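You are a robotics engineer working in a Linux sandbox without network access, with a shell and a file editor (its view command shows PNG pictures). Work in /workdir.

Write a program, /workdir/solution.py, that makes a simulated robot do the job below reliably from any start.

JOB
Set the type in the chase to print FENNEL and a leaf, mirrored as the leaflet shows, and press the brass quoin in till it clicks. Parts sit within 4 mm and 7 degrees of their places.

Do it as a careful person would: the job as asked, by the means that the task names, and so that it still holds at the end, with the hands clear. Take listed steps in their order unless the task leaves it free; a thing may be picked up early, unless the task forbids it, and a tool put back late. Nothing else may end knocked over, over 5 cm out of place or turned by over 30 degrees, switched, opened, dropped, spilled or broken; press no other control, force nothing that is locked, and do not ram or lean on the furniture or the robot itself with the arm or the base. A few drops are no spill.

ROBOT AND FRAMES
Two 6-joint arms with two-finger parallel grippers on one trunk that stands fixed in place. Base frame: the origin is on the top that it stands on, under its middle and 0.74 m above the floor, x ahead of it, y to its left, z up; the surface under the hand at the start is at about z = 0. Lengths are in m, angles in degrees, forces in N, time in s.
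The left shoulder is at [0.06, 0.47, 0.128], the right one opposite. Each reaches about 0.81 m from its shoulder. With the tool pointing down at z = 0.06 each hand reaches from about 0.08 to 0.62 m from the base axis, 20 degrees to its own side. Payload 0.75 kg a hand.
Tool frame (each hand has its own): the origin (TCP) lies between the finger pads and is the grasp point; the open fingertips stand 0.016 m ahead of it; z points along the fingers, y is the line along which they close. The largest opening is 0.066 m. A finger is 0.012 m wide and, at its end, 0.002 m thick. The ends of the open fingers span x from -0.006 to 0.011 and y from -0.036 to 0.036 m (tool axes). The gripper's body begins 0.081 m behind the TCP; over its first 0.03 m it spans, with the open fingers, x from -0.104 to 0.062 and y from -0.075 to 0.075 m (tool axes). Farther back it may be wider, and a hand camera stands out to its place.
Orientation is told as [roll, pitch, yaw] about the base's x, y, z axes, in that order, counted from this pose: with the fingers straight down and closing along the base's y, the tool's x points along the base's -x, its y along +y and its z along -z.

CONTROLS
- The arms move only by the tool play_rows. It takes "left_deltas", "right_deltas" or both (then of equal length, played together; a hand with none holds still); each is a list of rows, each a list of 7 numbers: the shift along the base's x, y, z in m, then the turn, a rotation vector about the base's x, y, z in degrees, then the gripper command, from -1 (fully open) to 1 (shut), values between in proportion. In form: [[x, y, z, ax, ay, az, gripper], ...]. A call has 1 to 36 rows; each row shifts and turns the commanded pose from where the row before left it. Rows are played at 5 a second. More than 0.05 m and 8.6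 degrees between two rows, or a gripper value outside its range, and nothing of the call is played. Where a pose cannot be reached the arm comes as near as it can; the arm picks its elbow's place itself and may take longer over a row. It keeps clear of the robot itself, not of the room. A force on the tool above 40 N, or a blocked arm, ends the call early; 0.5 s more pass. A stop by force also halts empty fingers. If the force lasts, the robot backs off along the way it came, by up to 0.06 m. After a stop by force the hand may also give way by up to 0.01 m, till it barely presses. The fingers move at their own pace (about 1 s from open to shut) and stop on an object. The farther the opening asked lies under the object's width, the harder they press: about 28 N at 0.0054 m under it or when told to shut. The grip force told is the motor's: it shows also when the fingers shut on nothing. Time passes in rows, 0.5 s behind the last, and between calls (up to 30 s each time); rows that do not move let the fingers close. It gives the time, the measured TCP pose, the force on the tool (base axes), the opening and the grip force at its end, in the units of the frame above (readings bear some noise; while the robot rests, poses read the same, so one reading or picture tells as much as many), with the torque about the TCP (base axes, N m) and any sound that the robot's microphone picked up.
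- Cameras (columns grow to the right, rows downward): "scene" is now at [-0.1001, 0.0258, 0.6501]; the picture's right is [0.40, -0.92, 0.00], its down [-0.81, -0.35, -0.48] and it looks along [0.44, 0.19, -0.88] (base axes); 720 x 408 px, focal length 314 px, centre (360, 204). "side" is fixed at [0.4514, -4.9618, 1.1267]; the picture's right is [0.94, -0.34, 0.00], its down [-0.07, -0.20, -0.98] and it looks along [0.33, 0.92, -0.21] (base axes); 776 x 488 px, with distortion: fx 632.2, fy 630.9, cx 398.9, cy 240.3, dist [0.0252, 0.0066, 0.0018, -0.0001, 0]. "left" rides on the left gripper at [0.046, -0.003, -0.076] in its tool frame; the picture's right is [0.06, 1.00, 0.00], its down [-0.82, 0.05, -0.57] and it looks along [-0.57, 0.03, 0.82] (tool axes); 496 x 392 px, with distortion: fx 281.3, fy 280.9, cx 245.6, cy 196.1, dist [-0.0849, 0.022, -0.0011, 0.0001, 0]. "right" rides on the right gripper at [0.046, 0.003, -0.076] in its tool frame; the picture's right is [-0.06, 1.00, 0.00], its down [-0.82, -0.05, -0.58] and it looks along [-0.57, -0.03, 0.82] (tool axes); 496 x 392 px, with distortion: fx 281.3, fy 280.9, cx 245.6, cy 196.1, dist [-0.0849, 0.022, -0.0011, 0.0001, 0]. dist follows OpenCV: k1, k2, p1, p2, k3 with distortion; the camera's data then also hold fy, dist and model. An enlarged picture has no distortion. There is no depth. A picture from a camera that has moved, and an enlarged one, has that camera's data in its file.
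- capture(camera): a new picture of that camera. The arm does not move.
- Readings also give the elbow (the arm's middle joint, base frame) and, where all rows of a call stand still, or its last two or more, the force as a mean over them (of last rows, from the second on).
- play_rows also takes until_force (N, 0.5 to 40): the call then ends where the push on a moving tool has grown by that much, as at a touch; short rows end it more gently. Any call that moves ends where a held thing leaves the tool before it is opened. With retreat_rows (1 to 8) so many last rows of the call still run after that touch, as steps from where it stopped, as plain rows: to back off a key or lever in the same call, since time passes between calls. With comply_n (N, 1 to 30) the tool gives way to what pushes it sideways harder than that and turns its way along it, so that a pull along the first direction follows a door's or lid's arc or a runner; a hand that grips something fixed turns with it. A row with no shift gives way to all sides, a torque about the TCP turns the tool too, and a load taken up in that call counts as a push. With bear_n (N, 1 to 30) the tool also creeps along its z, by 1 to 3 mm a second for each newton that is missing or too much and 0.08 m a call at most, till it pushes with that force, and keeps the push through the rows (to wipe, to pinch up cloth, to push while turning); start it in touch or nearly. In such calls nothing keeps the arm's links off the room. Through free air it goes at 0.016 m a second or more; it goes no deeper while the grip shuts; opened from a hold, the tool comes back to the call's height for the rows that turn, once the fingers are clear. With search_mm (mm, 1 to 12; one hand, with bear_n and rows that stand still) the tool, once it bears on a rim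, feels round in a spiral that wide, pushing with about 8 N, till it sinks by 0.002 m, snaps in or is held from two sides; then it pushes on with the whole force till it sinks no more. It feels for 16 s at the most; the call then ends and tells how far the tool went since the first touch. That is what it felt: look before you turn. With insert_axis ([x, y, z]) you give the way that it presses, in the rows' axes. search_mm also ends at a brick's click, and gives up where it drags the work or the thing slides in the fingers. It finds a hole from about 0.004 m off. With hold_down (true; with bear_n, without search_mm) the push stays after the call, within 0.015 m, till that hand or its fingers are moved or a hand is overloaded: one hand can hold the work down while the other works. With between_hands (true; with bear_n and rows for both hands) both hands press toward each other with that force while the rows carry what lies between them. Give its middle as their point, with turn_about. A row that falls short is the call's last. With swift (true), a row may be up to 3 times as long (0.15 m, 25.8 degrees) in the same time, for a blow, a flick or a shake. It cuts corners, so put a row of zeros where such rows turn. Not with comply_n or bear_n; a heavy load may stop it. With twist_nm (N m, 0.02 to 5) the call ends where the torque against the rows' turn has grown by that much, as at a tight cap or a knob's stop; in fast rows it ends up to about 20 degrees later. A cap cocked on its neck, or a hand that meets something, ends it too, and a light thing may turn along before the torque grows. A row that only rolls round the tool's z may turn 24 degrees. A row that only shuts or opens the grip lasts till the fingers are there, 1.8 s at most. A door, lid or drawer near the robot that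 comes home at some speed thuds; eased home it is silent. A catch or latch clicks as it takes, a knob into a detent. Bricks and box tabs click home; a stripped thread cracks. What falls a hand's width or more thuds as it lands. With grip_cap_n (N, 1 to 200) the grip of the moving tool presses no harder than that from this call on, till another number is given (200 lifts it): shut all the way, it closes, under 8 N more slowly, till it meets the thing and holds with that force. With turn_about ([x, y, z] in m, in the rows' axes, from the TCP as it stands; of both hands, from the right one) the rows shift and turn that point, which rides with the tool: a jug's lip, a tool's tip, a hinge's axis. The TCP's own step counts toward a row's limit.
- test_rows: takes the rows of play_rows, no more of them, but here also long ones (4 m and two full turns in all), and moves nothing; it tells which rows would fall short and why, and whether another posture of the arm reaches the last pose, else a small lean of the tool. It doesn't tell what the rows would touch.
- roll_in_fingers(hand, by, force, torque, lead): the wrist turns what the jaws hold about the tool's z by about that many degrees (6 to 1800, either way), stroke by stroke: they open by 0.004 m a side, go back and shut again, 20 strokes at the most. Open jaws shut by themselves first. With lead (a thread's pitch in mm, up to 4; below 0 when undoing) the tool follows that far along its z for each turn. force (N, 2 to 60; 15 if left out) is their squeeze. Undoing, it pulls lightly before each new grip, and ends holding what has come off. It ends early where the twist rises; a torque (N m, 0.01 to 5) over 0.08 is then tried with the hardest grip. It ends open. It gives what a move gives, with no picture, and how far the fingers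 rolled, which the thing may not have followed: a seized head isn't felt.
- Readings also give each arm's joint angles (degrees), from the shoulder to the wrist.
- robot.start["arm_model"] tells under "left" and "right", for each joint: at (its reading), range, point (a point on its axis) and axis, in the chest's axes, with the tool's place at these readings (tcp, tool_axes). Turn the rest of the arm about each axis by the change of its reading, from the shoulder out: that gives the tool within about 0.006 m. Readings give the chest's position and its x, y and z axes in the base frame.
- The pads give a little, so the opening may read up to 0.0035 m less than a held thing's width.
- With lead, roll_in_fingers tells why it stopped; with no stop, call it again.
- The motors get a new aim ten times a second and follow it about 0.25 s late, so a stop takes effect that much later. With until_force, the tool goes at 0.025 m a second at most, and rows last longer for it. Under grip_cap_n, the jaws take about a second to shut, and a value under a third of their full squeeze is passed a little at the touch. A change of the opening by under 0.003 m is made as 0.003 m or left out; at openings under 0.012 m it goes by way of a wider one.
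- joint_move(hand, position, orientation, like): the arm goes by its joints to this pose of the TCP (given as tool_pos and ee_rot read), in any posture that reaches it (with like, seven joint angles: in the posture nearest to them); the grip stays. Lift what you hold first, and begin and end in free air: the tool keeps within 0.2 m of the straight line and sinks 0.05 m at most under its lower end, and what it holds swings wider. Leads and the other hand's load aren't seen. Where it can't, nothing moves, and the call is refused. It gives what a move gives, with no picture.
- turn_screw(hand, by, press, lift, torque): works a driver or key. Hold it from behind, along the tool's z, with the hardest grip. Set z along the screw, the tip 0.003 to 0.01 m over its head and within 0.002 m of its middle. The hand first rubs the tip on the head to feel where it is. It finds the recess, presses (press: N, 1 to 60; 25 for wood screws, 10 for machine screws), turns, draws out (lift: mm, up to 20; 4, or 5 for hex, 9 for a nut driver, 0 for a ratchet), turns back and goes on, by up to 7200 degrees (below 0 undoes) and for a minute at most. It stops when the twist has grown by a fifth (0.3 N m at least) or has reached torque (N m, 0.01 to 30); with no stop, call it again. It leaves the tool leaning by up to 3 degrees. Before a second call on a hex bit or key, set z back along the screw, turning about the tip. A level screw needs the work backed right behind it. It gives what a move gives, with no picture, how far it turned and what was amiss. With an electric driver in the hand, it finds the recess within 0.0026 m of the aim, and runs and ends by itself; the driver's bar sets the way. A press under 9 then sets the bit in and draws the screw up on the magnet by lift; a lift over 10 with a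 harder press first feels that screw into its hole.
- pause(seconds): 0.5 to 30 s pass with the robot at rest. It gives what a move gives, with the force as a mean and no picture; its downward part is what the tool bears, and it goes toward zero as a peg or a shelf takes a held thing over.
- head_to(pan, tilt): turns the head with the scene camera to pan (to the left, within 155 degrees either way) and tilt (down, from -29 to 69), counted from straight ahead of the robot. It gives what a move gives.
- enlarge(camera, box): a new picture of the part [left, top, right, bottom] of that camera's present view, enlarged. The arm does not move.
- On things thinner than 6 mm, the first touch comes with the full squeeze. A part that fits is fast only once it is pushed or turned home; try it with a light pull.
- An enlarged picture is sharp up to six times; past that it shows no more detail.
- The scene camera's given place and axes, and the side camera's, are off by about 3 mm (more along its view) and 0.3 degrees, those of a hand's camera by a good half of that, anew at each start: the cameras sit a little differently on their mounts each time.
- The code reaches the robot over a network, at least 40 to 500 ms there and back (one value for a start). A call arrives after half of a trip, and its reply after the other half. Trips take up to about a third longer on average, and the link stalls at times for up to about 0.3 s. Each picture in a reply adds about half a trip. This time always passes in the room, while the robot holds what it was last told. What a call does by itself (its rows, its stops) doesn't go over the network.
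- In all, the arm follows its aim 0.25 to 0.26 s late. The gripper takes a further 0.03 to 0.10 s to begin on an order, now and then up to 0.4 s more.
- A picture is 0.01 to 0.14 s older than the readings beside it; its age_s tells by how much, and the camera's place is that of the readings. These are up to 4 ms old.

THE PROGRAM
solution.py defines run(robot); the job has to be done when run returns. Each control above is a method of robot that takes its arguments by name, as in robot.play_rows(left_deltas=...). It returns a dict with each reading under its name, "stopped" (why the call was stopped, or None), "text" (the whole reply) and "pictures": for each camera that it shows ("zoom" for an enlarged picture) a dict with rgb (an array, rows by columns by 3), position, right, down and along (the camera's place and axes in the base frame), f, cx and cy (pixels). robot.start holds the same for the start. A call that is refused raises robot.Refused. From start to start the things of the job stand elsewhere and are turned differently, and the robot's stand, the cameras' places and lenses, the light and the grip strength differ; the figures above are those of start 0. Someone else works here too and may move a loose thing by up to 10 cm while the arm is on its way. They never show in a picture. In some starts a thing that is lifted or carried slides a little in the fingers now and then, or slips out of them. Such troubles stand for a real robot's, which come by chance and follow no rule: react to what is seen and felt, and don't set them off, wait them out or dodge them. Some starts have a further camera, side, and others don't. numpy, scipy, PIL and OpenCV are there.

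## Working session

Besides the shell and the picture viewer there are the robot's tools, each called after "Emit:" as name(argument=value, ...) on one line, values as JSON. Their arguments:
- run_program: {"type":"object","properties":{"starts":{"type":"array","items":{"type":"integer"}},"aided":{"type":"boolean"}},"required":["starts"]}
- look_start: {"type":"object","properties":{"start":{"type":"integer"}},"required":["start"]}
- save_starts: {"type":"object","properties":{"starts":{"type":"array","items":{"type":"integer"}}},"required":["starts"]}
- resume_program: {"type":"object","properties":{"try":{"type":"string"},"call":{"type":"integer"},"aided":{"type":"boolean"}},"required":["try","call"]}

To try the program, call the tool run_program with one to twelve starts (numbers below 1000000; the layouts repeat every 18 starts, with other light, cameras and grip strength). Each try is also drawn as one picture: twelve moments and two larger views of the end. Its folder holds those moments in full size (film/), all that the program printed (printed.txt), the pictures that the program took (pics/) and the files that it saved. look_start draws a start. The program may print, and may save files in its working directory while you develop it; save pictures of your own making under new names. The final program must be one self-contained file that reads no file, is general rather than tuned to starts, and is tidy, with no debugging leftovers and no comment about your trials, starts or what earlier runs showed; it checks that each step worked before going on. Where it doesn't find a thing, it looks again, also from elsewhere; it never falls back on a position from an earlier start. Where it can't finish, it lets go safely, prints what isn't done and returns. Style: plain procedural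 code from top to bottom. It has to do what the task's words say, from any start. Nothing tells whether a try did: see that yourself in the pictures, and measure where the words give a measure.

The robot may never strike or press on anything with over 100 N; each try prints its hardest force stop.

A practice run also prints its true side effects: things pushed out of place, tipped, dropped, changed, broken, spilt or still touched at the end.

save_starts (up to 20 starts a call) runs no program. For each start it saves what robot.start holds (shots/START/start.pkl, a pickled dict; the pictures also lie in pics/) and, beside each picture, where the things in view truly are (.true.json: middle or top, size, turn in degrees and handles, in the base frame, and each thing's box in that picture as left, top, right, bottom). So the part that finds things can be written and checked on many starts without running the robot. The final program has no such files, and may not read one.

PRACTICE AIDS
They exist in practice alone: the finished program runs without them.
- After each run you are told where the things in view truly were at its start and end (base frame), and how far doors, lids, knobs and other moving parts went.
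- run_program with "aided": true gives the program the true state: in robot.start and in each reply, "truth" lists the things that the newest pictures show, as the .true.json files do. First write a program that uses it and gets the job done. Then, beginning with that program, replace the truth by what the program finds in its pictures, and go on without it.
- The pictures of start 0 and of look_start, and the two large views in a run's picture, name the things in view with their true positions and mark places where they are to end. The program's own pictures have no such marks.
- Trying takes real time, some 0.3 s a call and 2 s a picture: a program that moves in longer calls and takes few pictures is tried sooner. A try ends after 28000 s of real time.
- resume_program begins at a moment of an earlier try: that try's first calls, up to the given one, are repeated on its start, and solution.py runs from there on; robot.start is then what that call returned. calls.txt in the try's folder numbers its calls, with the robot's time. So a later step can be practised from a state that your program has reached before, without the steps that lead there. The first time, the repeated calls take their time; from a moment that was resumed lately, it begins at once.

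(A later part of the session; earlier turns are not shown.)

Emit:
run_program(starts=[200,201,202,203,204,205,206,207,208,209,210,211])

```text
start 200: the program ran to its end; ended at 580 s after 343 calls; force stops 0; side effects: none; picture: runs/027_start200/film.png
truly, at the start (base frame, m): leaf ornament block middle [0.2, 0.437, 0.012], turned 141.0 degrees; letter l block middle [0.084, 0.06, 0.012], turned 63.0 degrees; letter e block middle [0.34, 0.015, 0.012], turned -107.0 degrees; letter n block middle [0.083, 0.287, 0.012], turned -96.0 degrees; letter n block middle [0.33, 0.248, 0.012], turned -154.0 degrees; letter e block middle [0.348, -0.098, 0.012], turned -53.0 degrees; letter f block middle [0.09, 0.121, 0.012], turned -154.0 degrees; brass quoin middle [0.111, -0.175, 0.01], turned 142.0 degrees; yard calathea middle [0.573, -0.505, 0.095], turned -111.0 degrees; leaflet middle [0.504, 0.235, 0.133], turned -84.0 degrees; letter t block middle [0.27, 0.17, 0.012], turned -90.0 degrees; type chase middle [0.175, 0.1, 0.011], turned -90.0 degrees; letter h block middle [0.27, 0.03, 0.012], turned -90.0 degrees
truly, at the end (base frame, m): leaf ornament block middle [0.175, 0.157, 0.023], turned -90.0 degrees; letter l block middle [0.175, 0.131, 0.023], turned -90.0 degrees; letter e block middle [0.175, 0.033, 0.023], turned -90.0 degrees; letter n block middle [0.175, 0.086, 0.023], turned -90.0 degrees; letter n block middle [0.175, 0.058, 0.023], turned -90.0 degrees; letter e block middle [0.175, 0.111, 0.023], turned -90.0 degrees; letter f block middle [0.175, 0.012, 0.023], turned -90.0 degrees; brass quoin middle [0.175, 0.186, 0.021], turned 90.0 degrees; leaflet middle [0.504, 0.235, 0.133], turned -84.0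 degrees; yard calathea middle [0.573, -0.505, 0.095], turned -111.0 degrees; letter t block middle [0.27, 0.17, 0.012], turned -90.0 degrees; yard fern middle [0.58, 0.7, 0.1], turned -178.0 degrees; type chase middle [0.175, 0.1, 0.011], turned -90.0 degrees
The line is set and the quoin has clicked.

start 201: the program ran to its end; ended at 526 s after 326 calls; force stops 0; side effects: none; picture: runs/027_start201/film.png
truly, at the start (base frame, m): leaf ornament block middle [0.116, 0.077, 0.012], turned -58.0 degrees; letter l block middle [0.148, -0.029, 0.012], turned 27.0 degrees; letter e block middle [0.197, -0.207, 0.012], turned -68.0 degrees; letter n block middle [0.104, 0.151, 0.012], turned -83.0 degrees; letter n block middle [0.336, 0.341, 0.012], turned 2.0 degrees; letter e block middle [0.1, 0.018, 0.012], turned -179.0 degrees; letter f block middle [0.282, 0.276, 0.012], turned -101.0 degrees; brass quoin middle [0.283, -0.125, 0.01], turned -51.0 degrees; letter h block middle [0.37, 0.03, 0.012], turned -90.0 degrees; type chase middle [0.275, 0.1, 0.011], turned -90.0 degrees; letter t block middle [0.37, 0.17, 0.012], turned -90.0 degrees; leaflet middle [0.595, 0.181, 0.133], turned -103.0 degrees
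truly, at the end (base frame, m): leaf ornament block middle [0.275, 0.157, 0.023], turned -90.0 degrees; letter l block middle [0.276, 0.131, 0.023], turned -90.0 degrees; letter e block middle [0.275, 0.033, 0.023], turned -90.0 degrees; letter n block middle [0.275, 0.086, 0.023], turned -90.0 degrees; letter n block middle [0.275, 0.058, 0.023], turned 90.0 degrees; letter e block middle [0.275, 0.111, 0.023], turned -90.0 degrees; letter f block middle [0.275, 0.012, 0.023], turned -90.0 degrees; brass quoin middle [0.275, 0.187, 0.021], turned 89.0 degrees; letter t block middle [0.37, 0.17, 0.012], turned -90.0 degrees; type chase middle [0.275, 0.1, 0.011], turned -90.0 degrees; yard calathea middle [0.673, -0.505, 0.095], turned -111.0 degrees; leaflet middle [0.595, 0.181, 0.133], turned -103.0 degrees
Trouble: the F does not lie where it did.
The line is set and the quoin has clicked.

start 202: the program ran to its end; ended at 634 s after 359 calls; force stops 0; side effects: none; picture: runs/027_start202/film.png
truly, at the start (base frame, m): leaf ornament block middle [0.066, 0.143, 0.012], turned 42.0 degrees; letter l block middle [0.083, 0.053, 0.012], turned 18.0 degrees; letter e block middle [0.273, 0.08, 0.012], turned 108.0 degrees; letter n block middle [0.208, 0.265, 0.012], turned 83.0 degrees; letter n block middle [0.271, 0.217, 0.012], turned 23.0 degrees; letter e block middle [0.18, -0.275, 0.012], turned -75.0 degrees; letter f block middle [0.154, 0.262, 0.012], turned 57.0 degrees; brass quoin middle [0.035, -0.096, 0.01], turned 37.0 degrees; yard calathea middle [0.573, -0.505, 0.095], turned -111.0 degrees; letter t block middle [0.27, 0.17, 0.012], turned -90.0 degrees; leaflet middle [0.514, 0.141, 0.133], turned -106.0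 degrees; type chase middle [0.175, 0.1, 0.011], turned -90.0 degrees
truly, at the end (base frame, m): leaf ornament block middle [0.176, 0.157, 0.023], turned -90.0 degrees; letter l block middle [0.175, 0.131, 0.023], turned -90.0 degrees; letter e block middle [0.175, 0.033, 0.023], turned -90.0 degrees; letter n block middle [0.175, 0.058, 0.023], turned 90.0 degrees; letter n block middle [0.175, 0.086, 0.023], turned 90.0 degrees; letter e block middle [0.175, 0.111, 0.023], turned -90.0 degrees; letter f block middle [0.175, 0.012, 0.023], turned -90.0 degrees; brass quoin middle [0.175, 0.186, 0.021], turned -90.0 degrees; yard calathea middle [0.573, -0.505, 0.095], turned -111.0 degrees; letter t block middle [0.27, 0.17, 0.012], turned -90.0 degrees; yard fern middle [0.58, 0.7, 0.1], turned -178.0 degrees; leaflet middle [0.514, 0.141, 0.133], turned -106.0 degrees; type chase middle [0.175, 0.1, 0.011], turned -90.0 degrees
Trouble: the E does not lie where it did.
The line is set and the quoin has clicked.

start 203: the program ran to its end; ended at 619 s after 369 calls; force stops 0; side effects: none; picture: runs/027_start203/film.png
truly, at the start (base frame, m): leaf ornament block middle [0.429, 0.054, 0.012], turned -126.0 degrees; letter l block middle [0.093, 0.032, 0.012], turned -1.0 degrees; letter e block middle [0.245, -0.188, 0.012], turned -85.0 degrees; letter n block middle [0.125, 0.288, 0.012], turned 101.0 degrees; letter n block middle [0.475, 0.351, 0.012], turned -81.0 degrees; letter e block middle [0.146, -0.215, 0.012], turned 145.0 degrees; letter f block middle [0.187, 0.147, 0.012], turned 103.0 degrees; brass quoin middle [0.32, -0.123, 0.01], turned -67.0 degrees; letter h block middle [0.37, 0.03, 0.012], turned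 -90.0 degrees; type chase middle [0.275, 0.1, 0.011], turned -90.0 degrees; letter t block middle [0.37, 0.17, 0.012], turned -90.0 degrees; leaflet middle [0.632, 0.109, 0.133], turned -91.0 degrees
truly, at the end (base frame, m): leaf ornament block middle [0.276, 0.157, 0.023], turned -90.0 degrees; letter l block middle [0.276, 0.131, 0.023], turned -90.0 degrees; letter e block middle [0.275, 0.033, 0.023], turned -90.0 degrees; letter n block middle [0.276, 0.086, 0.023], turned 90.0 degrees; letter n block middle [0.275, 0.058, 0.023], turned -90.0 degrees; letter e block middle [0.275, 0.111, 0.023], turned -90.0 degrees; letter f block middle [0.275, 0.012, 0.023], turned -90.0 degrees; brass quoin middle [0.275, 0.186, 0.021], turned 90.0 degrees; letter t block middle [0.37, 0.17, 0.012], turned -90.0 degrees; type chase middle [0.275, 0.1, 0.011], turned -90.0 degrees; yard calathea middle [0.673, -0.505, 0.095], turned -111.0 degrees
The line is set and the quoin has clicked.

start 204: the program ran to its end; ended at 567 s after 379 calls; force stops 0; side effects: none; picture: runs/027_start204/film.png
truly, at the start (base frame, m): leaf ornament block middle [0.326, 0.347, 0.012], turned -50.0 degrees; letter l block middle [0.134, 0.143, 0.012], turned -16.0 degrees; letter e block middle [0.292, -0.225, 0.012], turned -7.0 degrees; letter n block middle [0.188, 0.133, 0.012], turned 6.0 degrees; letter n block middle [0.417, 0.098, 0.012], turned 58.0 degrees; letter e block middle [0.276, -0.093, 0.012], turned 123.0 degrees; letter f block middle [0.439, 0.349, 0.012], turned 174.0 degrees; brass quoin middle [0.199, -0.005, 0.01], turned -99.0 degrees; letter h block middle [0.37, 0.03, 0.012], turned -90.0 degrees; type chase middle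 [0.275, 0.1, 0.011], turned -90.0 degrees; letter t block middle [0.37, 0.17, 0.012], turned -90.0 degrees; leaflet middle [0.636, 0.117, 0.133], turned -83.0 degrees
truly, at the end (base frame, m): leaf ornament block middle [0.276, 0.157, 0.023], turned -90.0 degrees; letter l block middle [0.276, 0.131, 0.023], turned -90.0 degrees; letter e block middle [0.275, 0.033, 0.023], turned -90.0 degrees; letter n block middle [0.275, 0.058, 0.023], turned 90.0 degrees; letter n block middle [0.275, 0.086, 0.023], turned 90.0 degrees; letter e block middle [0.275, 0.111, 0.023], turned -90.0 degrees; letter f block middle [0.275, 0.012, 0.023], turned -90.0 degrees; brass quoin middle [0.275, 0.186, 0.021], turned 90.0 degrees; letter t block middle [0.37, 0.17, 0.012], turned -90.0 degrees; yard calathea middle [0.673, -0.505, 0.095], turned -111.0 degrees; type chase middle [0.275, 0.1, 0.011], turned -90.0 degrees
Trouble: the quoin does not lie where it did.
The line is set and the quoin has clicked.

start 205: the program ran to its end; ended at 485 s after 300 calls; force stops 0; side effects: none; picture: runs/027_start205/film.png
truly, at the start (base frame, m): leaf ornament block middle [0.121, 0.153, 0.012], turned -9.0 degrees; letter l block middle [0.323, -0.01, 0.012], turned 95.0 degrees; letter e block middle [0.251, -0.21, 0.012], turned 28.0 degrees; letter n block middle [0.272, 0.374, 0.012], turned -12.0 degrees; letter n block middle [0.437, 0.494, 0.012], turned 90.0 degrees; letter e block middle [0.382, 0.0, 0.012], turned 75.0 degrees; letter f block middle [0.093, 0.207, 0.012], turned -138.0 degrees; brass quoin middle [0.152, 0.092, 0.01], turned 100.0 degrees; yard calathea middle [0.673, -0.455, 0.095], turned -111.0 degrees; letter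 t block middle [0.37, 0.22, 0.012], turned -90.0 degrees; type chase middle [0.275, 0.15, 0.011], turned -90.0 degrees; leaflet middle [0.572, 0.181, 0.133], turned -74.0 degrees; letter h block middle [0.37, 0.08, 0.012], turned -90.0 degrees
truly, at the end (base frame, m): leaf ornament block middle [0.275, 0.207, 0.023], turned -90.0 degrees; letter l block middle [0.275, 0.181, 0.023], turned -90.0 degrees; letter e block middle [0.275, 0.083, 0.023], turned -90.0 degrees; letter n block middle [0.275, 0.108, 0.023], turned -90.0 degrees; letter n block middle [0.275, 0.136, 0.023], turned 90.0 degrees; letter e block middle [0.275, 0.161, 0.023], turned -90.0 degrees; letter f block middle [0.275, 0.062, 0.023], turned -90.0 degrees; brass quoin middle [0.275, 0.237, 0.021], turned 89.0 degrees; letter t block middle [0.37, 0.22, 0.012], turned -90.0 degrees; type chase middle [0.275, 0.15, 0.011], turned -90.0 degrees; leaflet middle [0.572, 0.181, 0.133], turned -74.0 degrees; yard calathea middle [0.673, -0.455, 0.095], turned -111.0 degrees; letter h block middle [0.37, 0.08, 0.012], turned -90.0 degrees
The line is set and the quoin has clicked.

start 206: the program ran to its end; ended at 534 s after 342 calls; force stops 0; side effects: none; picture: runs/027_start206/film.png
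truly, at the start (base frame, m): leaf ornament block middle [0.124, 0.354, 0.012], turned -68.0 degrees; letter l block middle [0.092, 0.014, 0.012], turned -107.0 degrees; letter e block middle [0.312, 0.111, 0.012], turned -179.0 degrees; letter n block middle [0.377, 0.387, 0.012], turned -98.0 degrees; letter n block middle [0.403, 0.269, 0.012], turned 53.0 degrees; letter e block middle [0.099, -0.132, 0.012], turned -143.0 degrees; letter f block middle [0.134, 0.135, 0.012], turned 26.0 degrees; brass quoin middle [0.306, -0.12, 0.01], turned 72.0 degrees; yard calathea middle [0.623, -0.505, 0.095], turned -111.0 degrees; letter t block middle [0.32, 0.17, 0.012], turned -90.0 degrees; type chase middle [0.225, 0.1, 0.011], turned -90.0 degrees; leaflet middle [0.586, 0.182, 0.133], turned -95.0 degrees; letter h block middle [0.32, 0.03, 0.012], turned -90.0 degrees
truly, at the end (base frame, m): leaf ornament block middle [0.225, 0.157, 0.023], turned -90.0 degrees; letter l block middle [0.225, 0.131, 0.023], turned -90.0 degrees; letter e block middle [0.225, 0.033, 0.023], turned -90.0 degrees; letter n block middle [0.225, 0.058, 0.023], turned -90.0 degrees; letter n block middle [0.225, 0.086, 0.023], turned 90.0 degrees; letter e block middle [0.225, 0.111, 0.023], turned -90.0 degrees; letter f block middle [0.225, 0.012, 0.023], turned -90.0 degrees; brass quoin middle [0.225, 0.186, 0.021], turned -91.0 degrees; letter t block middle [0.32, 0.17, 0.012], turned -90.0 degrees; yard calathea middle [0.623, -0.505, 0.095], turned -111.0 degrees; type chase middle [0.225, 0.1, 0.011], turned -90.0 degrees; leaflet middle [0.586, 0.182, 0.133], turned -95.0 degrees; yard fern middle [0.63, 0.7, 0.1], turned -178.0 degrees
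The line is set and the quoin has clicked.

start 207: the program ran to its end; ended at 755 s after 443 calls; force stops 0; side effects: none; picture: runs/027_start207/film.png
truly, at the start (base frame, m): leaf ornament block middle [0.28, 0.376, 0.012], turned -14.0 degrees; letter l block middle [0.306, -0.149, 0.012], turned -2.0 degrees; letter e block middle [0.317, -0.085, 0.012], turned -69.0 degrees; letter n block middle [0.203, 0.495, 0.012], turned -52.0 degrees; letter n block middle [0.196, 0.358, 0.012], turned -3.0 degrees; letter e block middle [0.143, 0.006, 0.012], turned 163.0 degrees; letter f block middle [0.117, 0.297, 0.012], turned 140.0 degrees; brass quoin middle [0.152, -0.151, 0.01], turned 131.0 degrees; yard calathea middle [0.623, -0.455, 0.095], turned -111.0 degrees; letter t block middle [0.32, 0.22, 0.012], turned -90.0 degrees; leaflet middle [0.533, 0.178, 0.133], turned -101.0 degrees; type chase middle [0.225, 0.15, 0.011], turned -90.0 degrees; letter h block middle [0.32, 0.08, 0.012], turned -90.0 degrees
truly, at the end (base frame, m): leaf ornament block middle [0.225, 0.207, 0.023], turned -90.0 degrees; letter l block middle [0.225, 0.181, 0.023], turned -90.0 degrees; letter e block middle [0.225, 0.083, 0.023], turned -90.0 degrees; letter n block middle [0.225, 0.136, 0.023], turned 90.0 degrees; letter n block middle [0.225, 0.108, 0.023], turned -90.0 degrees; letter e block middle [0.225, 0.161, 0.023], turned -90.0 degrees; letter f block middle [0.225, 0.062, 0.023], turned -90.0 degrees; brass quoin middle [0.225, 0.236, 0.021], turned 90.0 degrees; letter t block middle [0.32, 0.22, 0.012], turned -90.0 degrees; yard calathea middle [0.623, -0.455, 0.095], turned -111.0 degrees; type chase middle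 [0.225, 0.15, 0.011], turned -90.0 degrees; leaflet middle [0.533, 0.178, 0.133], turned -101.0 degrees; letter h block middle [0.32, 0.08, 0.012], turned -90.0 degrees
Trouble: the quoin slipped out of the right hand.
Trouble: the quoin does not lie where it did.
The line is set and the quoin has clicked.

start 208: the program ran to its end; ended at 579 s after 351 calls; force stops 0; side effects: none; picture: runs/027_start208/film.png
truly, at the start (base frame, m): leaf ornament block middle [0.327, 0.083, 0.012], turned -149.0 degrees; letter l block middle [0.209, -0.191, 0.012], turned -46.0 degrees; letter e block middle [0.26, -0.228, 0.012], turned 27.0 degrees; letter n block middle [0.01, 0.118, 0.012], turned -79.0 degrees; letter n block middle [0.08, 0.014, 0.012], turned -148.0 degrees; letter e block middle [0.055, -0.255, 0.012], turned 169.0 degrees; letter f block middle [0.051, 0.215, 0.012], turned -66.0 degrees; brass quoin middle [0.317, -0.054, 0.01], turned 31.0 degrees; letter t block middle [0.27, 0.17, 0.012], turned -90.0 degrees; leaflet middle [0.518, 0.156, 0.133], turned -74.0 degrees; letter h block middle [0.27, 0.03, 0.012], turned -90.0 degrees; type chase middle [0.175, 0.1, 0.011], turned -90.0 degrees
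truly, at the end (base frame, m): leaf ornament block middle [0.176, 0.157, 0.023], turned -90.0 degrees; letter l block middle [0.175, 0.131, 0.023], turned -90.0 degrees; letter e block middle [0.176, 0.033, 0.023], turned -90.0 degrees; letter n block middle [0.175, 0.058, 0.023], turned 90.0 degrees; letter n block middle [0.175, 0.086, 0.023], turned 90.0 degrees; letter e block middle [0.175, 0.111, 0.023], turned -90.0 degrees; letter f block middle [0.176, 0.012, 0.023], turned -90.0 degrees; brass quoin middle [0.175, 0.186, 0.021], turned -91.0 degrees; yard calathea middle [0.573, -0.505, 0.095], turned -111.0 degrees; letter t block middle [0.27, 0.17, 0.012], turned -90.0 degrees; yard fern middle [0.58, 0.7, 0.1], turned -178.0 degrees; leaflet middle [0.518, 0.156, 0.133], turned -74.0 degrees; type chase middle [0.175, 0.1, 0.011], turned -90.0 degrees
The line is set and the quoin has clicked.

start 209: the program ran to its end; ended at 654 s after 367 calls; force stops 0; side effects: none; picture: runs/027_start209/film.png
truly, at the start (base frame, m): leaf ornament block middle [0.127, 0.355, 0.012], turned 121.0 degrees; letter l block middle [0.258, -0.15, 0.012], turned -71.0 degrees; letter e block middle [0.329, -0.109, 0.012], turned -17.0 degrees; letter n block middle [0.391, 0.104, 0.012], turned -145.0 degrees; letter n block middle [0.418, 0.201, 0.012], turned -10.0 degrees; letter e block middle [0.052, 0.075, 0.012], turned -25.0 degrees; letter f block middle [0.301, 0.315, 0.012], turned -83.0 degrees; brass quoin middle [0.158, 0.053, 0.01], turned -104.0 degrees; letter h block middle [0.37, 0.03, 0.012], turned -90.0 degrees; type chase middle [0.275, 0.1, 0.011], turned -90.0 degrees; letter t block middle [0.37, 0.17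, 0.012], turned -90.0 degrees; leaflet middle [0.612, 0.166, 0.133], turned -108.0 degrees
truly, at the end (base frame, m): leaf ornament block middle [0.276, 0.157, 0.023], turned -90.0 degrees; letter l block middle [0.275, 0.131, 0.023], turned -90.0 degrees; letter e block middle [0.275, 0.033, 0.023], turned -90.0 degrees; letter n block middle [0.275, 0.058, 0.023], turned -90.0 degrees; letter n block middle [0.275, 0.086, 0.023], turned 90.0 degrees; letter e block middle [0.275, 0.111, 0.023], turned -90.0 degrees; letter f block middle [0.275, 0.012, 0.023], turned -90.0 degrees; brass quoin middle [0.275, 0.187, 0.021], turned -90.0 degrees; letter t block middle [0.37, 0.17, 0.012], turned -90.0 degrees; type chase middle [0.275, 0.1, 0.011], turned -90.0 degrees; yard calathea middle [0.673, -0.505, 0.095], turned -111.0 degrees; leaflet middle [0.612, 0.166, 0.133], turned -108.0 degrees
Trouble: the left hand does not get to its place.
The line is set and the quoin has clicked.

start 210: the program ran to its end; ended at 484 s after 321 calls; force stops 0; side effects: none; picture: runs/027_start210/film.png
truly, at the start (base frame, m): leaf ornament block middle [0.156, 0.023, 0.012], turned -79.0 degrees; letter l block middle [0.431, 0.02, 0.012], turned 137.0 degrees; letter e block middle [0.182, 0.273, 0.012], turned -43.0 degrees; letter n block middle [0.292, 0.419, 0.012], turned 104.0 degrees; letter n block middle [0.452, 0.351, 0.012], turned 134.0 degrees; letter e block middle [0.332, -0.079, 0.012], turned 87.0 degrees; letter f block middle [0.193, 0.203, 0.012], turned 69.0 degrees; brass quoin middle [0.446, -0.037, 0.01], turned 76.0 degrees; letter h block middle [0.37, 0.08, 0.012], turned -90.0 degrees; type chase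 middle [0.275, 0.15, 0.011], turned -90.0 degrees; letter t block middle [0.37, 0.22, 0.012], turned -90.0 degrees; leaflet middle [0.644, 0.159, 0.133], turned -88.0 degrees
truly, at the end (base frame, m): leaf ornament block middle [0.276, 0.207, 0.023], turned -90.0 degrees; letter l block middle [0.275, 0.181, 0.023], turned -90.0 degrees; letter e block middle [0.275, 0.083, 0.023], turned -90.0 degrees; letter n block middle [0.275, 0.108, 0.023], turned 90.0 degrees; letter n block middle [0.275, 0.136, 0.023], turned -90.0 degrees; letter e block middle [0.275, 0.161, 0.023], turned -90.0 degrees; letter f block middle [0.276, 0.062, 0.023], turned -90.0 degrees; brass quoin middle [0.275, 0.236, 0.021], turned -90.0 degrees; letter t block middle [0.37, 0.22, 0.012], turned -90.0 degrees; type chase middle [0.275, 0.15, 0.011], turned -90.0 degrees; yard calathea middle [0.673, -0.455, 0.095], turned -111.0 degrees; letter h block middle [0.37, 0.08, 0.012], turned -90.0 degrees
The line is set and the quoin has clicked.

start 211: the program ran to its end; ended at 529 s after 345 calls; force stops 0; side effects: none; picture: runs/027_start211/film.png
truly, at the start (base frame, m): leaf ornament block middle [0.21, 0.238, 0.012], turned -128.0 degrees; letter l block middle [0.125, -0.084, 0.012], turned -145.0 degrees; letter e block middle [0.319, -0.078, 0.012], turned -59.0 degrees; letter n block middle [0.079, 0.293, 0.012], turned 71.0 degrees; letter n block middle [0.387, 0.268, 0.012], turned 6.0 degrees; letter e block middle [0.093, -0.034, 0.012], turned 86.0 degrees; letter f block middle [0.236, 0.322, 0.012], turned -169.0 degrees; brass quoin middle [0.155, -0.281, 0.01], turned 164.0 degrees; yard calathea middle [0.623, -0.555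, 0.095], turned -111.0 degrees
truly, at the end (base frame, m): leaf ornament block middle [0.225, 0.107, 0.023], turned -90.0 degrees; letter l block middle [0.225, 0.081, 0.023], turned -90.0 degrees; letter e block middle [0.225, -0.017, 0.023], turned -90.0 degrees; letter n block middle [0.225, 0.036, 0.023], turned 90.0 degrees; letter n block middle [0.225, 0.008, 0.023], turned 90.0 degrees; letter e block middle [0.225, 0.061, 0.023], turned -90.0 degrees; letter f block middle [0.225, -0.038, 0.023], turned -90.0 degrees; brass quoin middle [0.225, 0.136, 0.021], turned 90.0 degrees; yard calathea middle [0.623, -0.555, 0.095], turned -111.0 degrees; letter t block middle [0.32, 0.12, 0.012], turned -90.0 degrees; yard fern middle [0.63, 0.65, 0.1], turned -178.0 degrees; leaflet middle [0.573, 0.142, 0.133], turned -81.0 degrees
Trouble: the E does not lie where it did.
The line is set and the quoin has clicked.
```

```bash
cd /workdir && cmp solution.py dev/final_027.py && echo same && ls runs | tail -15 && ls runs/027_start207
```

```text
same
026_start2
026_start5
026_start8
027_start200
027_start201
027_start202
027_start203
027_start204
027_start205
027_start206
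027_start207
027_start208
027_start209
027_start210
027_start211
calls.txt
film
film.png
pics
printed.txt
solution.py
```

View /workdir/runs/027_start207/film.png

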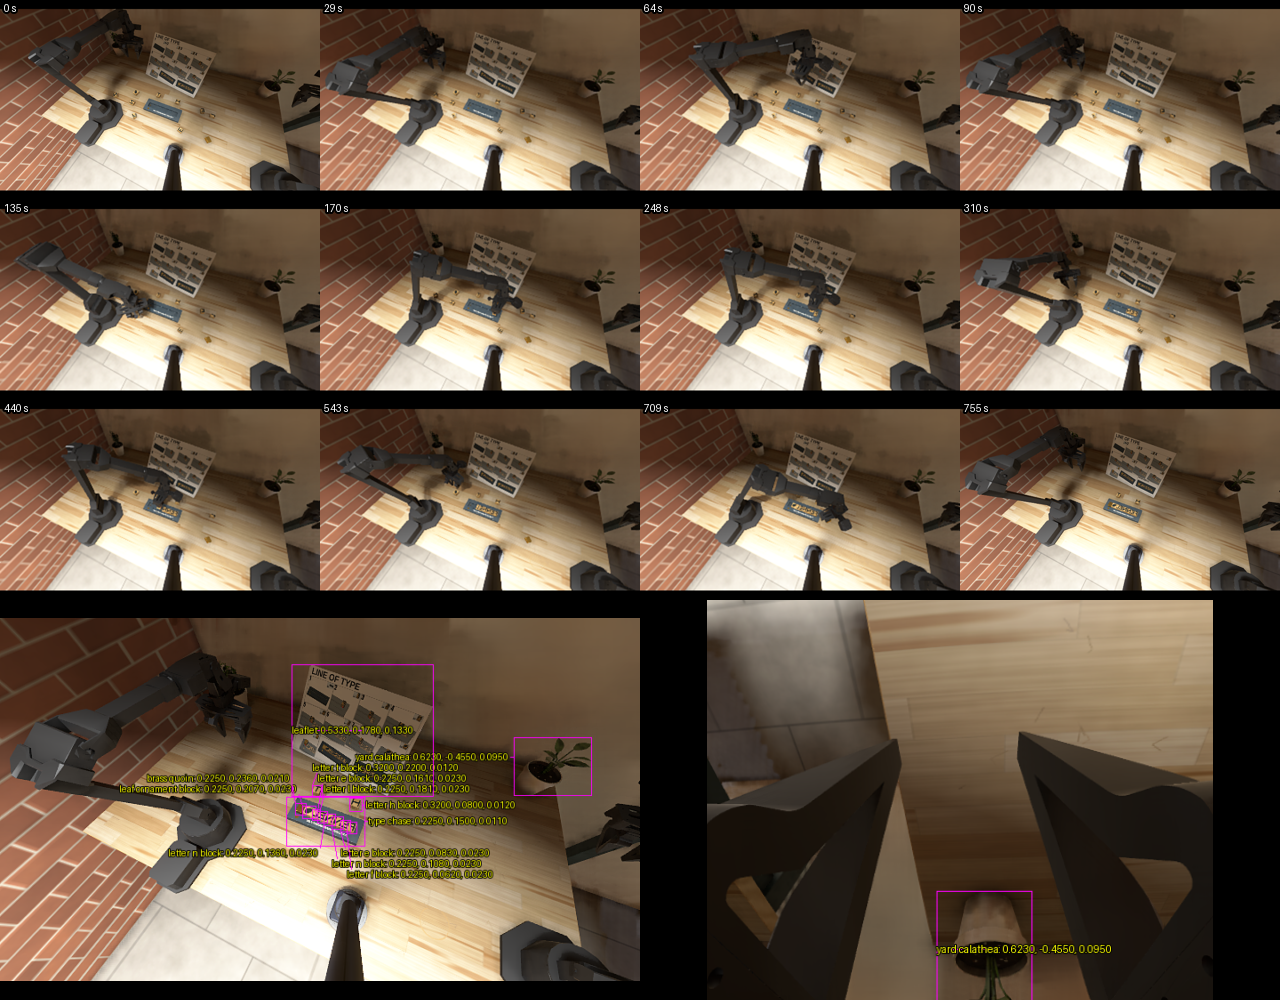

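Emit:
run_program(starts=[212,213,214,215,216,217])

```text
start 212: the program ran to its end; ended at 579 s after 349 calls; force stops 0; side effects: none; picture: runs/028_start212/film.png
truly, at the start (base frame, m): leaf ornament block middle [0.108, 0.184, 0.012], turned -12.0 degrees; letter l block middle [0.283, -0.071, 0.012], turned -126.0 degrees; letter e block middle [0.267, -0.28, 0.012], turned -46.0 degrees; letter n block middle [0.288, 0.44, 0.012], turned 118.0 degrees; letter n block middle [0.408, 0.256, 0.012], turned 149.0 degrees; letter e block middle [0.155, -0.057, 0.012], turned 72.0 degrees; letter f block middle [0.268, 0.33, 0.012], turned -90.0 degrees; brass quoin middle [0.387, -0.048, 0.01], turned -178.0 degrees; yard calathea middle [0.673, -0.505, 0.095], turned -111.0 degrees; letter t block middle [0.37, 0.17, 0.012], turned -90.0 degrees; type chase middle [0.275, 0.1, 0.011], turned -90.0 degrees
truly, at the end (base frame, m): leaf ornament block middle [0.276, 0.157, 0.023], turned -90.0 degrees; letter l block middle [0.276, 0.131, 0.023], turned -90.0 degrees; letter e block middle [0.276, 0.111, 0.023], turned -90.0 degrees; letter n block middle [0.275, 0.058, 0.023], turned 90.0 degrees; letter n block middle [0.275, 0.086, 0.023], turned 90.0 degrees; letter e block middle [0.275, 0.033, 0.023], turned -90.0 degrees; letter f block middle [0.275, 0.012, 0.023], turned -90.0 degrees; brass quoin middle [0.275, 0.187, 0.021], turned 90.0 degrees; letter t block middle [0.37, 0.17, 0.012], turned -90.0 degrees; yard calathea middle [0.673, -0.505, 0.095], turned -111.0 degrees; type chase middle [0.275, 0.1, 0.011], turned -90.0 degrees
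The left fingertips were not recognised; the camera is taken to be where it is told.
Trouble: the quoin does not lie where it did.
The line is set and the quoin has clicked.

start 213: the program ran to its end; ended at 548 s after 327 calls; force stops 0; side effects: none; picture: runs/028_start213/film.png
truly, at the start (base frame, m): leaf ornament block middle [0.101, 0.086, 0.012], turned 121.0 degrees; letter l block middle [0.25, -0.202, 0.012], turned 84.0 degrees; letter e block middle [0.234, -0.354, 0.012], turned 21.0 degrees; letter n block middle [0.273, 0.207, 0.012], turned -84.0 degrees; letter n block middle [0.036, 0.256, 0.012], turned 172.0 degrees; letter e block middle [0.028, -0.094, 0.012], turned -173.0 degrees; letter f block middle [0.374, 0.026, 0.012], turned 80.0 degrees; brass quoin middle [0.427, -0.011, 0.01], turned -125.0 degrees; letter t block middle [0.32, 0.12, 0.012], turned -90.0 degrees; type chase middle [0.225, 0.05, 0.011], turned -90.0 degrees; letter h block middle [0.32, -0.02, 0.012], turned -90.0 degrees; leaflet middle [0.569, 0.139, 0.133], turned -92.0 degrees
truly, at the end (base frame, m): leaf ornament block middle [0.225, 0.108, 0.023], turned -90.0 degrees; letter l block middle [0.225, 0.082, 0.023], turned -91.0 degrees; letter e block middle [0.225, -0.017, 0.023], turned -90.0 degrees; letter n block middle [0.225, 0.036, 0.023], turned -90.0 degrees; letter n block middle [0.225, 0.008, 0.023], turned 90.0 degrees; letter e block middle [0.225, 0.061, 0.023], turned -90.0 degrees; letter f block middle [0.226, -0.038, 0.023], turned -90.0 degrees; brass quoin middle [0.225, 0.136, 0.021], turned -89.0 degrees; yard calathea middle [0.623, -0.555, 0.095], turned -111.0 degrees; letter t block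 middle [0.32, 0.12, 0.012], turned -90.0 degrees; yard fern middle [0.63, 0.65, 0.1], turned -178.0 degrees; leaflet middle [0.569, 0.139, 0.133], turned -92.0 degrees
The line is set and the quoin has clicked.

start 214: the program ran to its end; ended at 575 s after 399 calls; force stops 0; side effects: none; picture: runs/028_start214/film.png
truly, at the start (base frame, m): leaf ornament block middle [0.081, 0.257, 0.012], turned 139.0 degrees; letter l block middle [0.168, 0.029, 0.012], turned -158.0 degrees; letter e block middle [0.155, -0.183, 0.012], turned -158.0 degrees; letter n block middle [0.351, 0.357, 0.012], turned 169.0 degrees; letter n block middle [0.274, 0.34, 0.012], turned -26.0 degrees; letter e block middle [0.259, -0.192, 0.012], turned 46.0 degrees; letter f block middle [0.164, 0.203, 0.012], turned 157.0 degrees; brass quoin middle [0.381, -0.045, 0.01], turned 121.0 degrees; letter t block middle [0.37, 0.17, 0.012], turned -90.0 degrees; yard calathea middle [0.673, -0.505, 0.095], turned -111.0 degrees; leaflet middle [0.608, 0.18, 0.133], turned -105.0 degrees; type chase middle [0.275, 0.1, 0.011], turned -90.0 degrees; letter h block middle [0.37, 0.03, 0.012], turned -90.0 degrees
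truly, at the end (base frame, m): leaf ornament block middle [0.276, 0.157, 0.023], turned -90.0 degrees; letter l block middle [0.276, 0.131, 0.023], turned -90.0 degrees; letter e block middle [0.275, 0.111, 0.023], turned -90.0 degrees; letter n block middle [0.275, 0.086, 0.023], turned 90.0 degrees; letter n block middle [0.275, 0.058, 0.023], turned -90.0 degrees; letter e block middle [0.275, 0.033, 0.023], turned -90.0 degrees; letter f block middle [0.275, 0.012, 0.023], turned -90.0 degrees; brass quoin middle [0.275, 0.187, 0.021], turned -90.0 degrees; letter t block middle [0.37, 0.17, 0.012], turned -90.0 degrees; type chase middle [0.275, 0.1, 0.011], turned -90.0 degrees; yard calathea middle [0.673, -0.505, 0.095], turned -111.0 degrees; leaflet middle [0.608, 0.18, 0.133], turned -105.0 degrees
Trouble: the leaf does not lie where it did.
Trouble: the leaf does not lie where it did.
The line is set and the quoin has clicked.

start 215: the program ran to its end; ended at 513 s after 321 calls; force stops 0; side effects: none; picture: runs/028_start215/film.png
truly, at the start (base frame, m): leaf ornament block middle [0.128, 0.226, 0.012], turned -130.0 degrees; letter l block middle [0.243, -0.112, 0.012], turned -69.0 degrees; letter e block middle [0.415, -0.031, 0.012], turned -160.0 degrees; letter n block middle [0.364, 0.46, 0.012], turned -103.0 degrees; letter n block middle [0.129, 0.019, 0.012], turned -120.0 degrees; letter e block middle [0.094, -0.195, 0.012], turned 121.0 degrees; letter f block middle [0.329, 0.343, 0.012], turned -130.0 degrees; brass quoin middle [0.198, -0.036, 0.01], turned 179.0 degrees; yard calathea middle [0.673, -0.505, 0.095], turned -111.0 degrees; letter t block middle [0.37, 0.17, 0.012], turned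 -90.0 degrees; type chase middle [0.275, 0.1, 0.011], turned -90.0 degrees
truly, at the end (base frame, m): leaf ornament block middle [0.275, 0.157, 0.023], turned -90.0 degrees; letter l block middle [0.275, 0.131, 0.023], turned -90.0 degrees; letter e block middle [0.275, 0.111, 0.023], turned -90.0 degrees; letter n block middle [0.275, 0.058, 0.023], turned -90.0 degrees; letter n block middle [0.275, 0.086, 0.023], turned 90.0 degrees; letter e block middle [0.275, 0.033, 0.023], turned -90.0 degrees; letter f block middle [0.275, 0.012, 0.023], turned -90.0 degrees; brass quoin middle [0.275, 0.187, 0.021], turned -91.0 degrees; letter t block middle [0.37, 0.17, 0.012], turned -90.0 degrees; type chase middle [0.275, 0.1, 0.011], turned -90.0 degrees; yard calathea middle [0.673, -0.505, 0.095], turned -111.0 degrees
The line is set and the quoin has clicked.

start 216: the program ran to its end; ended at 601 s after 386 calls; force stops 0; side effects: none; picture: runs/028_start216/film.png
truly, at the start (base frame, m): leaf ornament block middle [0.218, 0.495, 0.012], turned -62.0 degrees; letter l block middle [0.37, -0.02, 0.012], turned 46.0 degrees; letter e block middle [0.278, -0.056, 0.012], turned 100.0 degrees; letter n block middle [0.366, 0.346, 0.012], turned 100.0 degrees; letter n block middle [0.104, 0.241, 0.012], turned 7.0 degrees; letter e block middle [0.229, -0.168, 0.012], turned -57.0 degrees; letter f block middle [0.33, 0.477, 0.012], turned -45.0 degrees; brass quoin middle [0.225, -0.099, 0.01], turned 19.0 degrees; leaflet middle [0.576, 0.268, 0.133], turned -99.0 degrees; letter t block middle [0.37, 0.22, 0.012], turned -90.0 degrees; yard calathea middle [0.673, -0.455, 0.095], turned -111.0 degrees; type chase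 middle [0.275, 0.15, 0.011], turned -90.0 degrees; letter h block middle [0.37, 0.08, 0.012], turned -90.0 degrees
truly, at the end (base frame, m): leaf ornament block middle [0.275, 0.207, 0.023], turned -90.0 degrees; letter l block middle [0.275, 0.181, 0.023], turned -90.0 degrees; letter e block middle [0.275, 0.083, 0.023], turned -90.0 degrees; letter n block middle [0.275, 0.108, 0.023], turned 90.0 degrees; letter n block middle [0.275, 0.136, 0.023], turned 90.0 degrees; letter e block middle [0.275, 0.161, 0.023], turned -90.0 degrees; letter f block middle [0.275, 0.062, 0.023], turned -90.0 degrees; brass quoin middle [0.275, 0.236, 0.021], turned -91.0 degrees; letter t block middle [0.37, 0.22, 0.012], turned -90.0 degrees; leaflet middle [0.576, 0.268, 0.133], turned -99.0 degrees; type chase middle [0.275, 0.15, 0.011], turned -90.0 degrees; yard calathea middle [0.673, -0.455, 0.095], turned -111.0 degrees; letter h block middle [0.37, 0.08, 0.012], turned -90.0 degrees
The line is set and the quoin has clicked.

start 217: the program ran to its end; ended at 546 s after 364 calls; force stops 0; side effects: none; picture: runs/028_start217/film.png
truly, at the start (base frame, m): leaf ornament block middle [0.323, 0.136, 0.012], turned -175.0 degrees; letter l block middle [0.2, -0.151, 0.012], turned -68.0 degrees; letter e block middle [0.389, 0.042, 0.012], turned -9.0 degrees; letter n block middle [0.352, 0.476, 0.012], turned -135.0 degrees; letter n block middle [0.348, 0.374, 0.012], turned -97.0 degrees; letter e block middle [0.133, -0.008, 0.012], turned -11.0 degrees; letter f block middle [0.205, 0.356, 0.012], turned 74.0 degrees; brass quoin middle [0.273, -0.088, 0.01], turned 142.0 degrees; yard calathea middle [0.623, -0.455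, 0.095], turned -111.0 degrees; letter t block middle [0.32, 0.22, 0.012], turned -90.0 degrees
truly, at the end (base frame, m): leaf ornament block middle [0.226, 0.207, 0.023], turned -90.0 degrees; letter l block middle [0.225, 0.181, 0.023], turned -90.0 degrees; letter e block middle [0.225, 0.083, 0.023], turned -90.0 degrees; letter n block middle [0.225, 0.136, 0.023], turned -90.0 degrees; letter n block middle [0.225, 0.108, 0.023], turned -90.0 degrees; letter e block middle [0.226, 0.161, 0.023], turned -90.0 degrees; letter f block middle [0.225, 0.062, 0.023], turned -90.0 degrees; brass quoin middle [0.225, 0.236, 0.021], turned 90.0 degrees; letter t block middle [0.32, 0.22, 0.012], turned -90.0 degrees; yard calathea middle [0.623, -0.455, 0.095], turned -111.0 degrees; type chase middle [0.225, 0.15, 0.011], turned -90.0 degrees; letter h block middle [0.32, 0.08, 0.012], turned -90.0 degrees
Trouble: the E does not lie where it did.
The line is set and the quoin has clicked.
```

View /workdir/runs/028_start214/film.png

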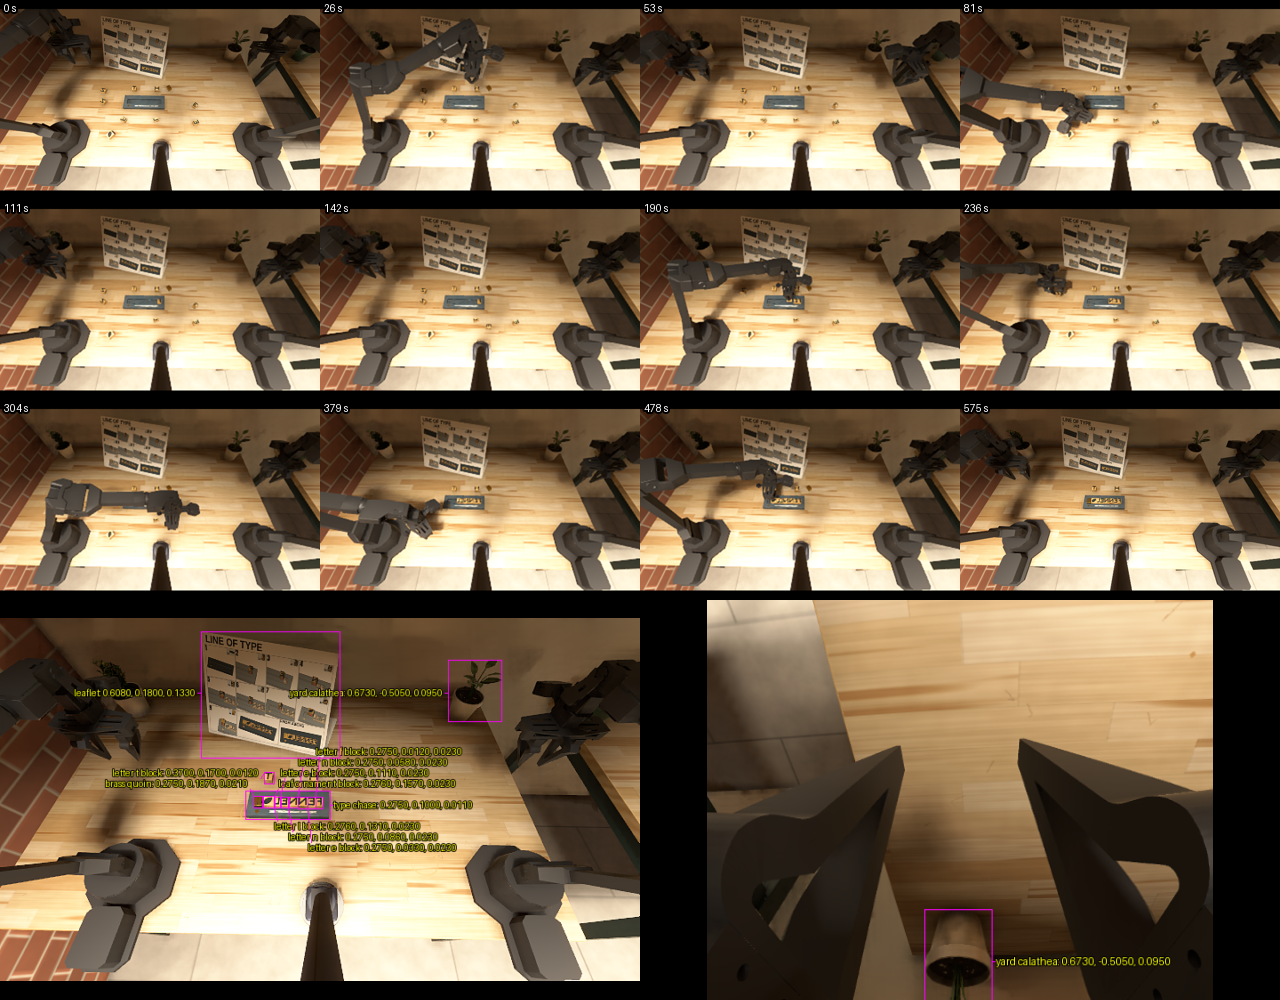

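```bash
cd /workdir && cmp solution.py runs/028_start217/solution.py && cmp solution.py runs/027_start200/solution.py && echo identical && grep -nEi "open\(|\.save|imwrite|pickle|truth|start [0-9]|trial|debug|TODO" solution.py; echo ---; grep -n "^import\|^from" solution.py; echo ---; for d in runs/027_* runs/028_*; do echo "== $d"; cat $d/printed.txt; done
```

```text
identical
289:            def misses(trial):
290:                return ((project(view, trial, model[:, :3]) - found) * normals).sum(1)
314:def search(view, plane, trials, span, grain=0.8):
315:    """Slides each (pose, model) of trials along a plane by up to span. Returns the best (score, pose) of each."""
323:            for pose, model in trials]
332:    for (pose, model), (places, ahead) in zip(trials, laid):
672:    trials = [(plane @ rigid(turn=(0, 0, yaw)) @ in_plane, model) for yaw in (-7, -3.5, 0, 3.5, 7)]
673:    guess = best_of(search(view, plane, trials, span, 0.6))
684:    guess = best_of(search(view, pose, [(trial, model) for trial in poses], span, max(0.6, span / 20)))
712:    trials = [(pose, piece_model(kind, eye_in(view, pose), toppled(pose))) for pose in poses]
713:    return [pose for _, pose in sorted(search(view, rigid(spot), trials, span, 1), key=lambda result: -result[0])]
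---
5:from itertools import product
7:import cv2
8:import numpy as np
9:from numpy.linalg import inv, norm
10:from scipy.spatial.transform import Rotation
---
== runs/027_start200
The line is set and the quoin has clicked.
== runs/027_start201
Trouble: the F does not lie where it did.
The line is set and the quoin has clicked.
== runs/027_start202
Trouble: the E does not lie where it did.
The line is set and the quoin has clicked.
== runs/027_start203
The line is set and the quoin has clicked.
== runs/027_start204
Trouble: the quoin does not lie where it did.
The line is set and the quoin has clicked.
== runs/027_start205
The line is set and the quoin has clicked.
== runs/027_start206
The line is set and the quoin has clicked.
== runs/027_start207
Trouble: the quoin slipped out of the right hand.
Trouble: the quoin does not lie where it did.
The line is set and the quoin has clicked.
== runs/027_start208
The line is set and the quoin has clicked.
== runs/027_start209
Trouble: the left hand does not get to its place.
The line is set and the quoin has clicked.
== runs/027_start210
The line is set and the quoin has clicked.
== runs/027_start211
Trouble: the E does not lie where it did.
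The line is set and the quoin has clicked.
== runs/028_start212
The left fingertips were not recognised; the camera is taken to be where it is told.
Trouble: the quoin does not lie where it did.
The line is set and the quoin has clicked.
== runs/028_start213
The line is set and the quoin has clicked.
== runs/028_start214
Trouble: the leaf does not lie where it did.
Trouble: the leaf does not lie where it did.
The line is set and the quoin has clicked.
== runs/028_start215
The line is set and the quoin has clicked.
== runs/028_start216
The line is set and the quoin has clicked.
== runs/028_start217
Trouble: the E does not lie where it did.
The line is set and the quoin has clicked.
```

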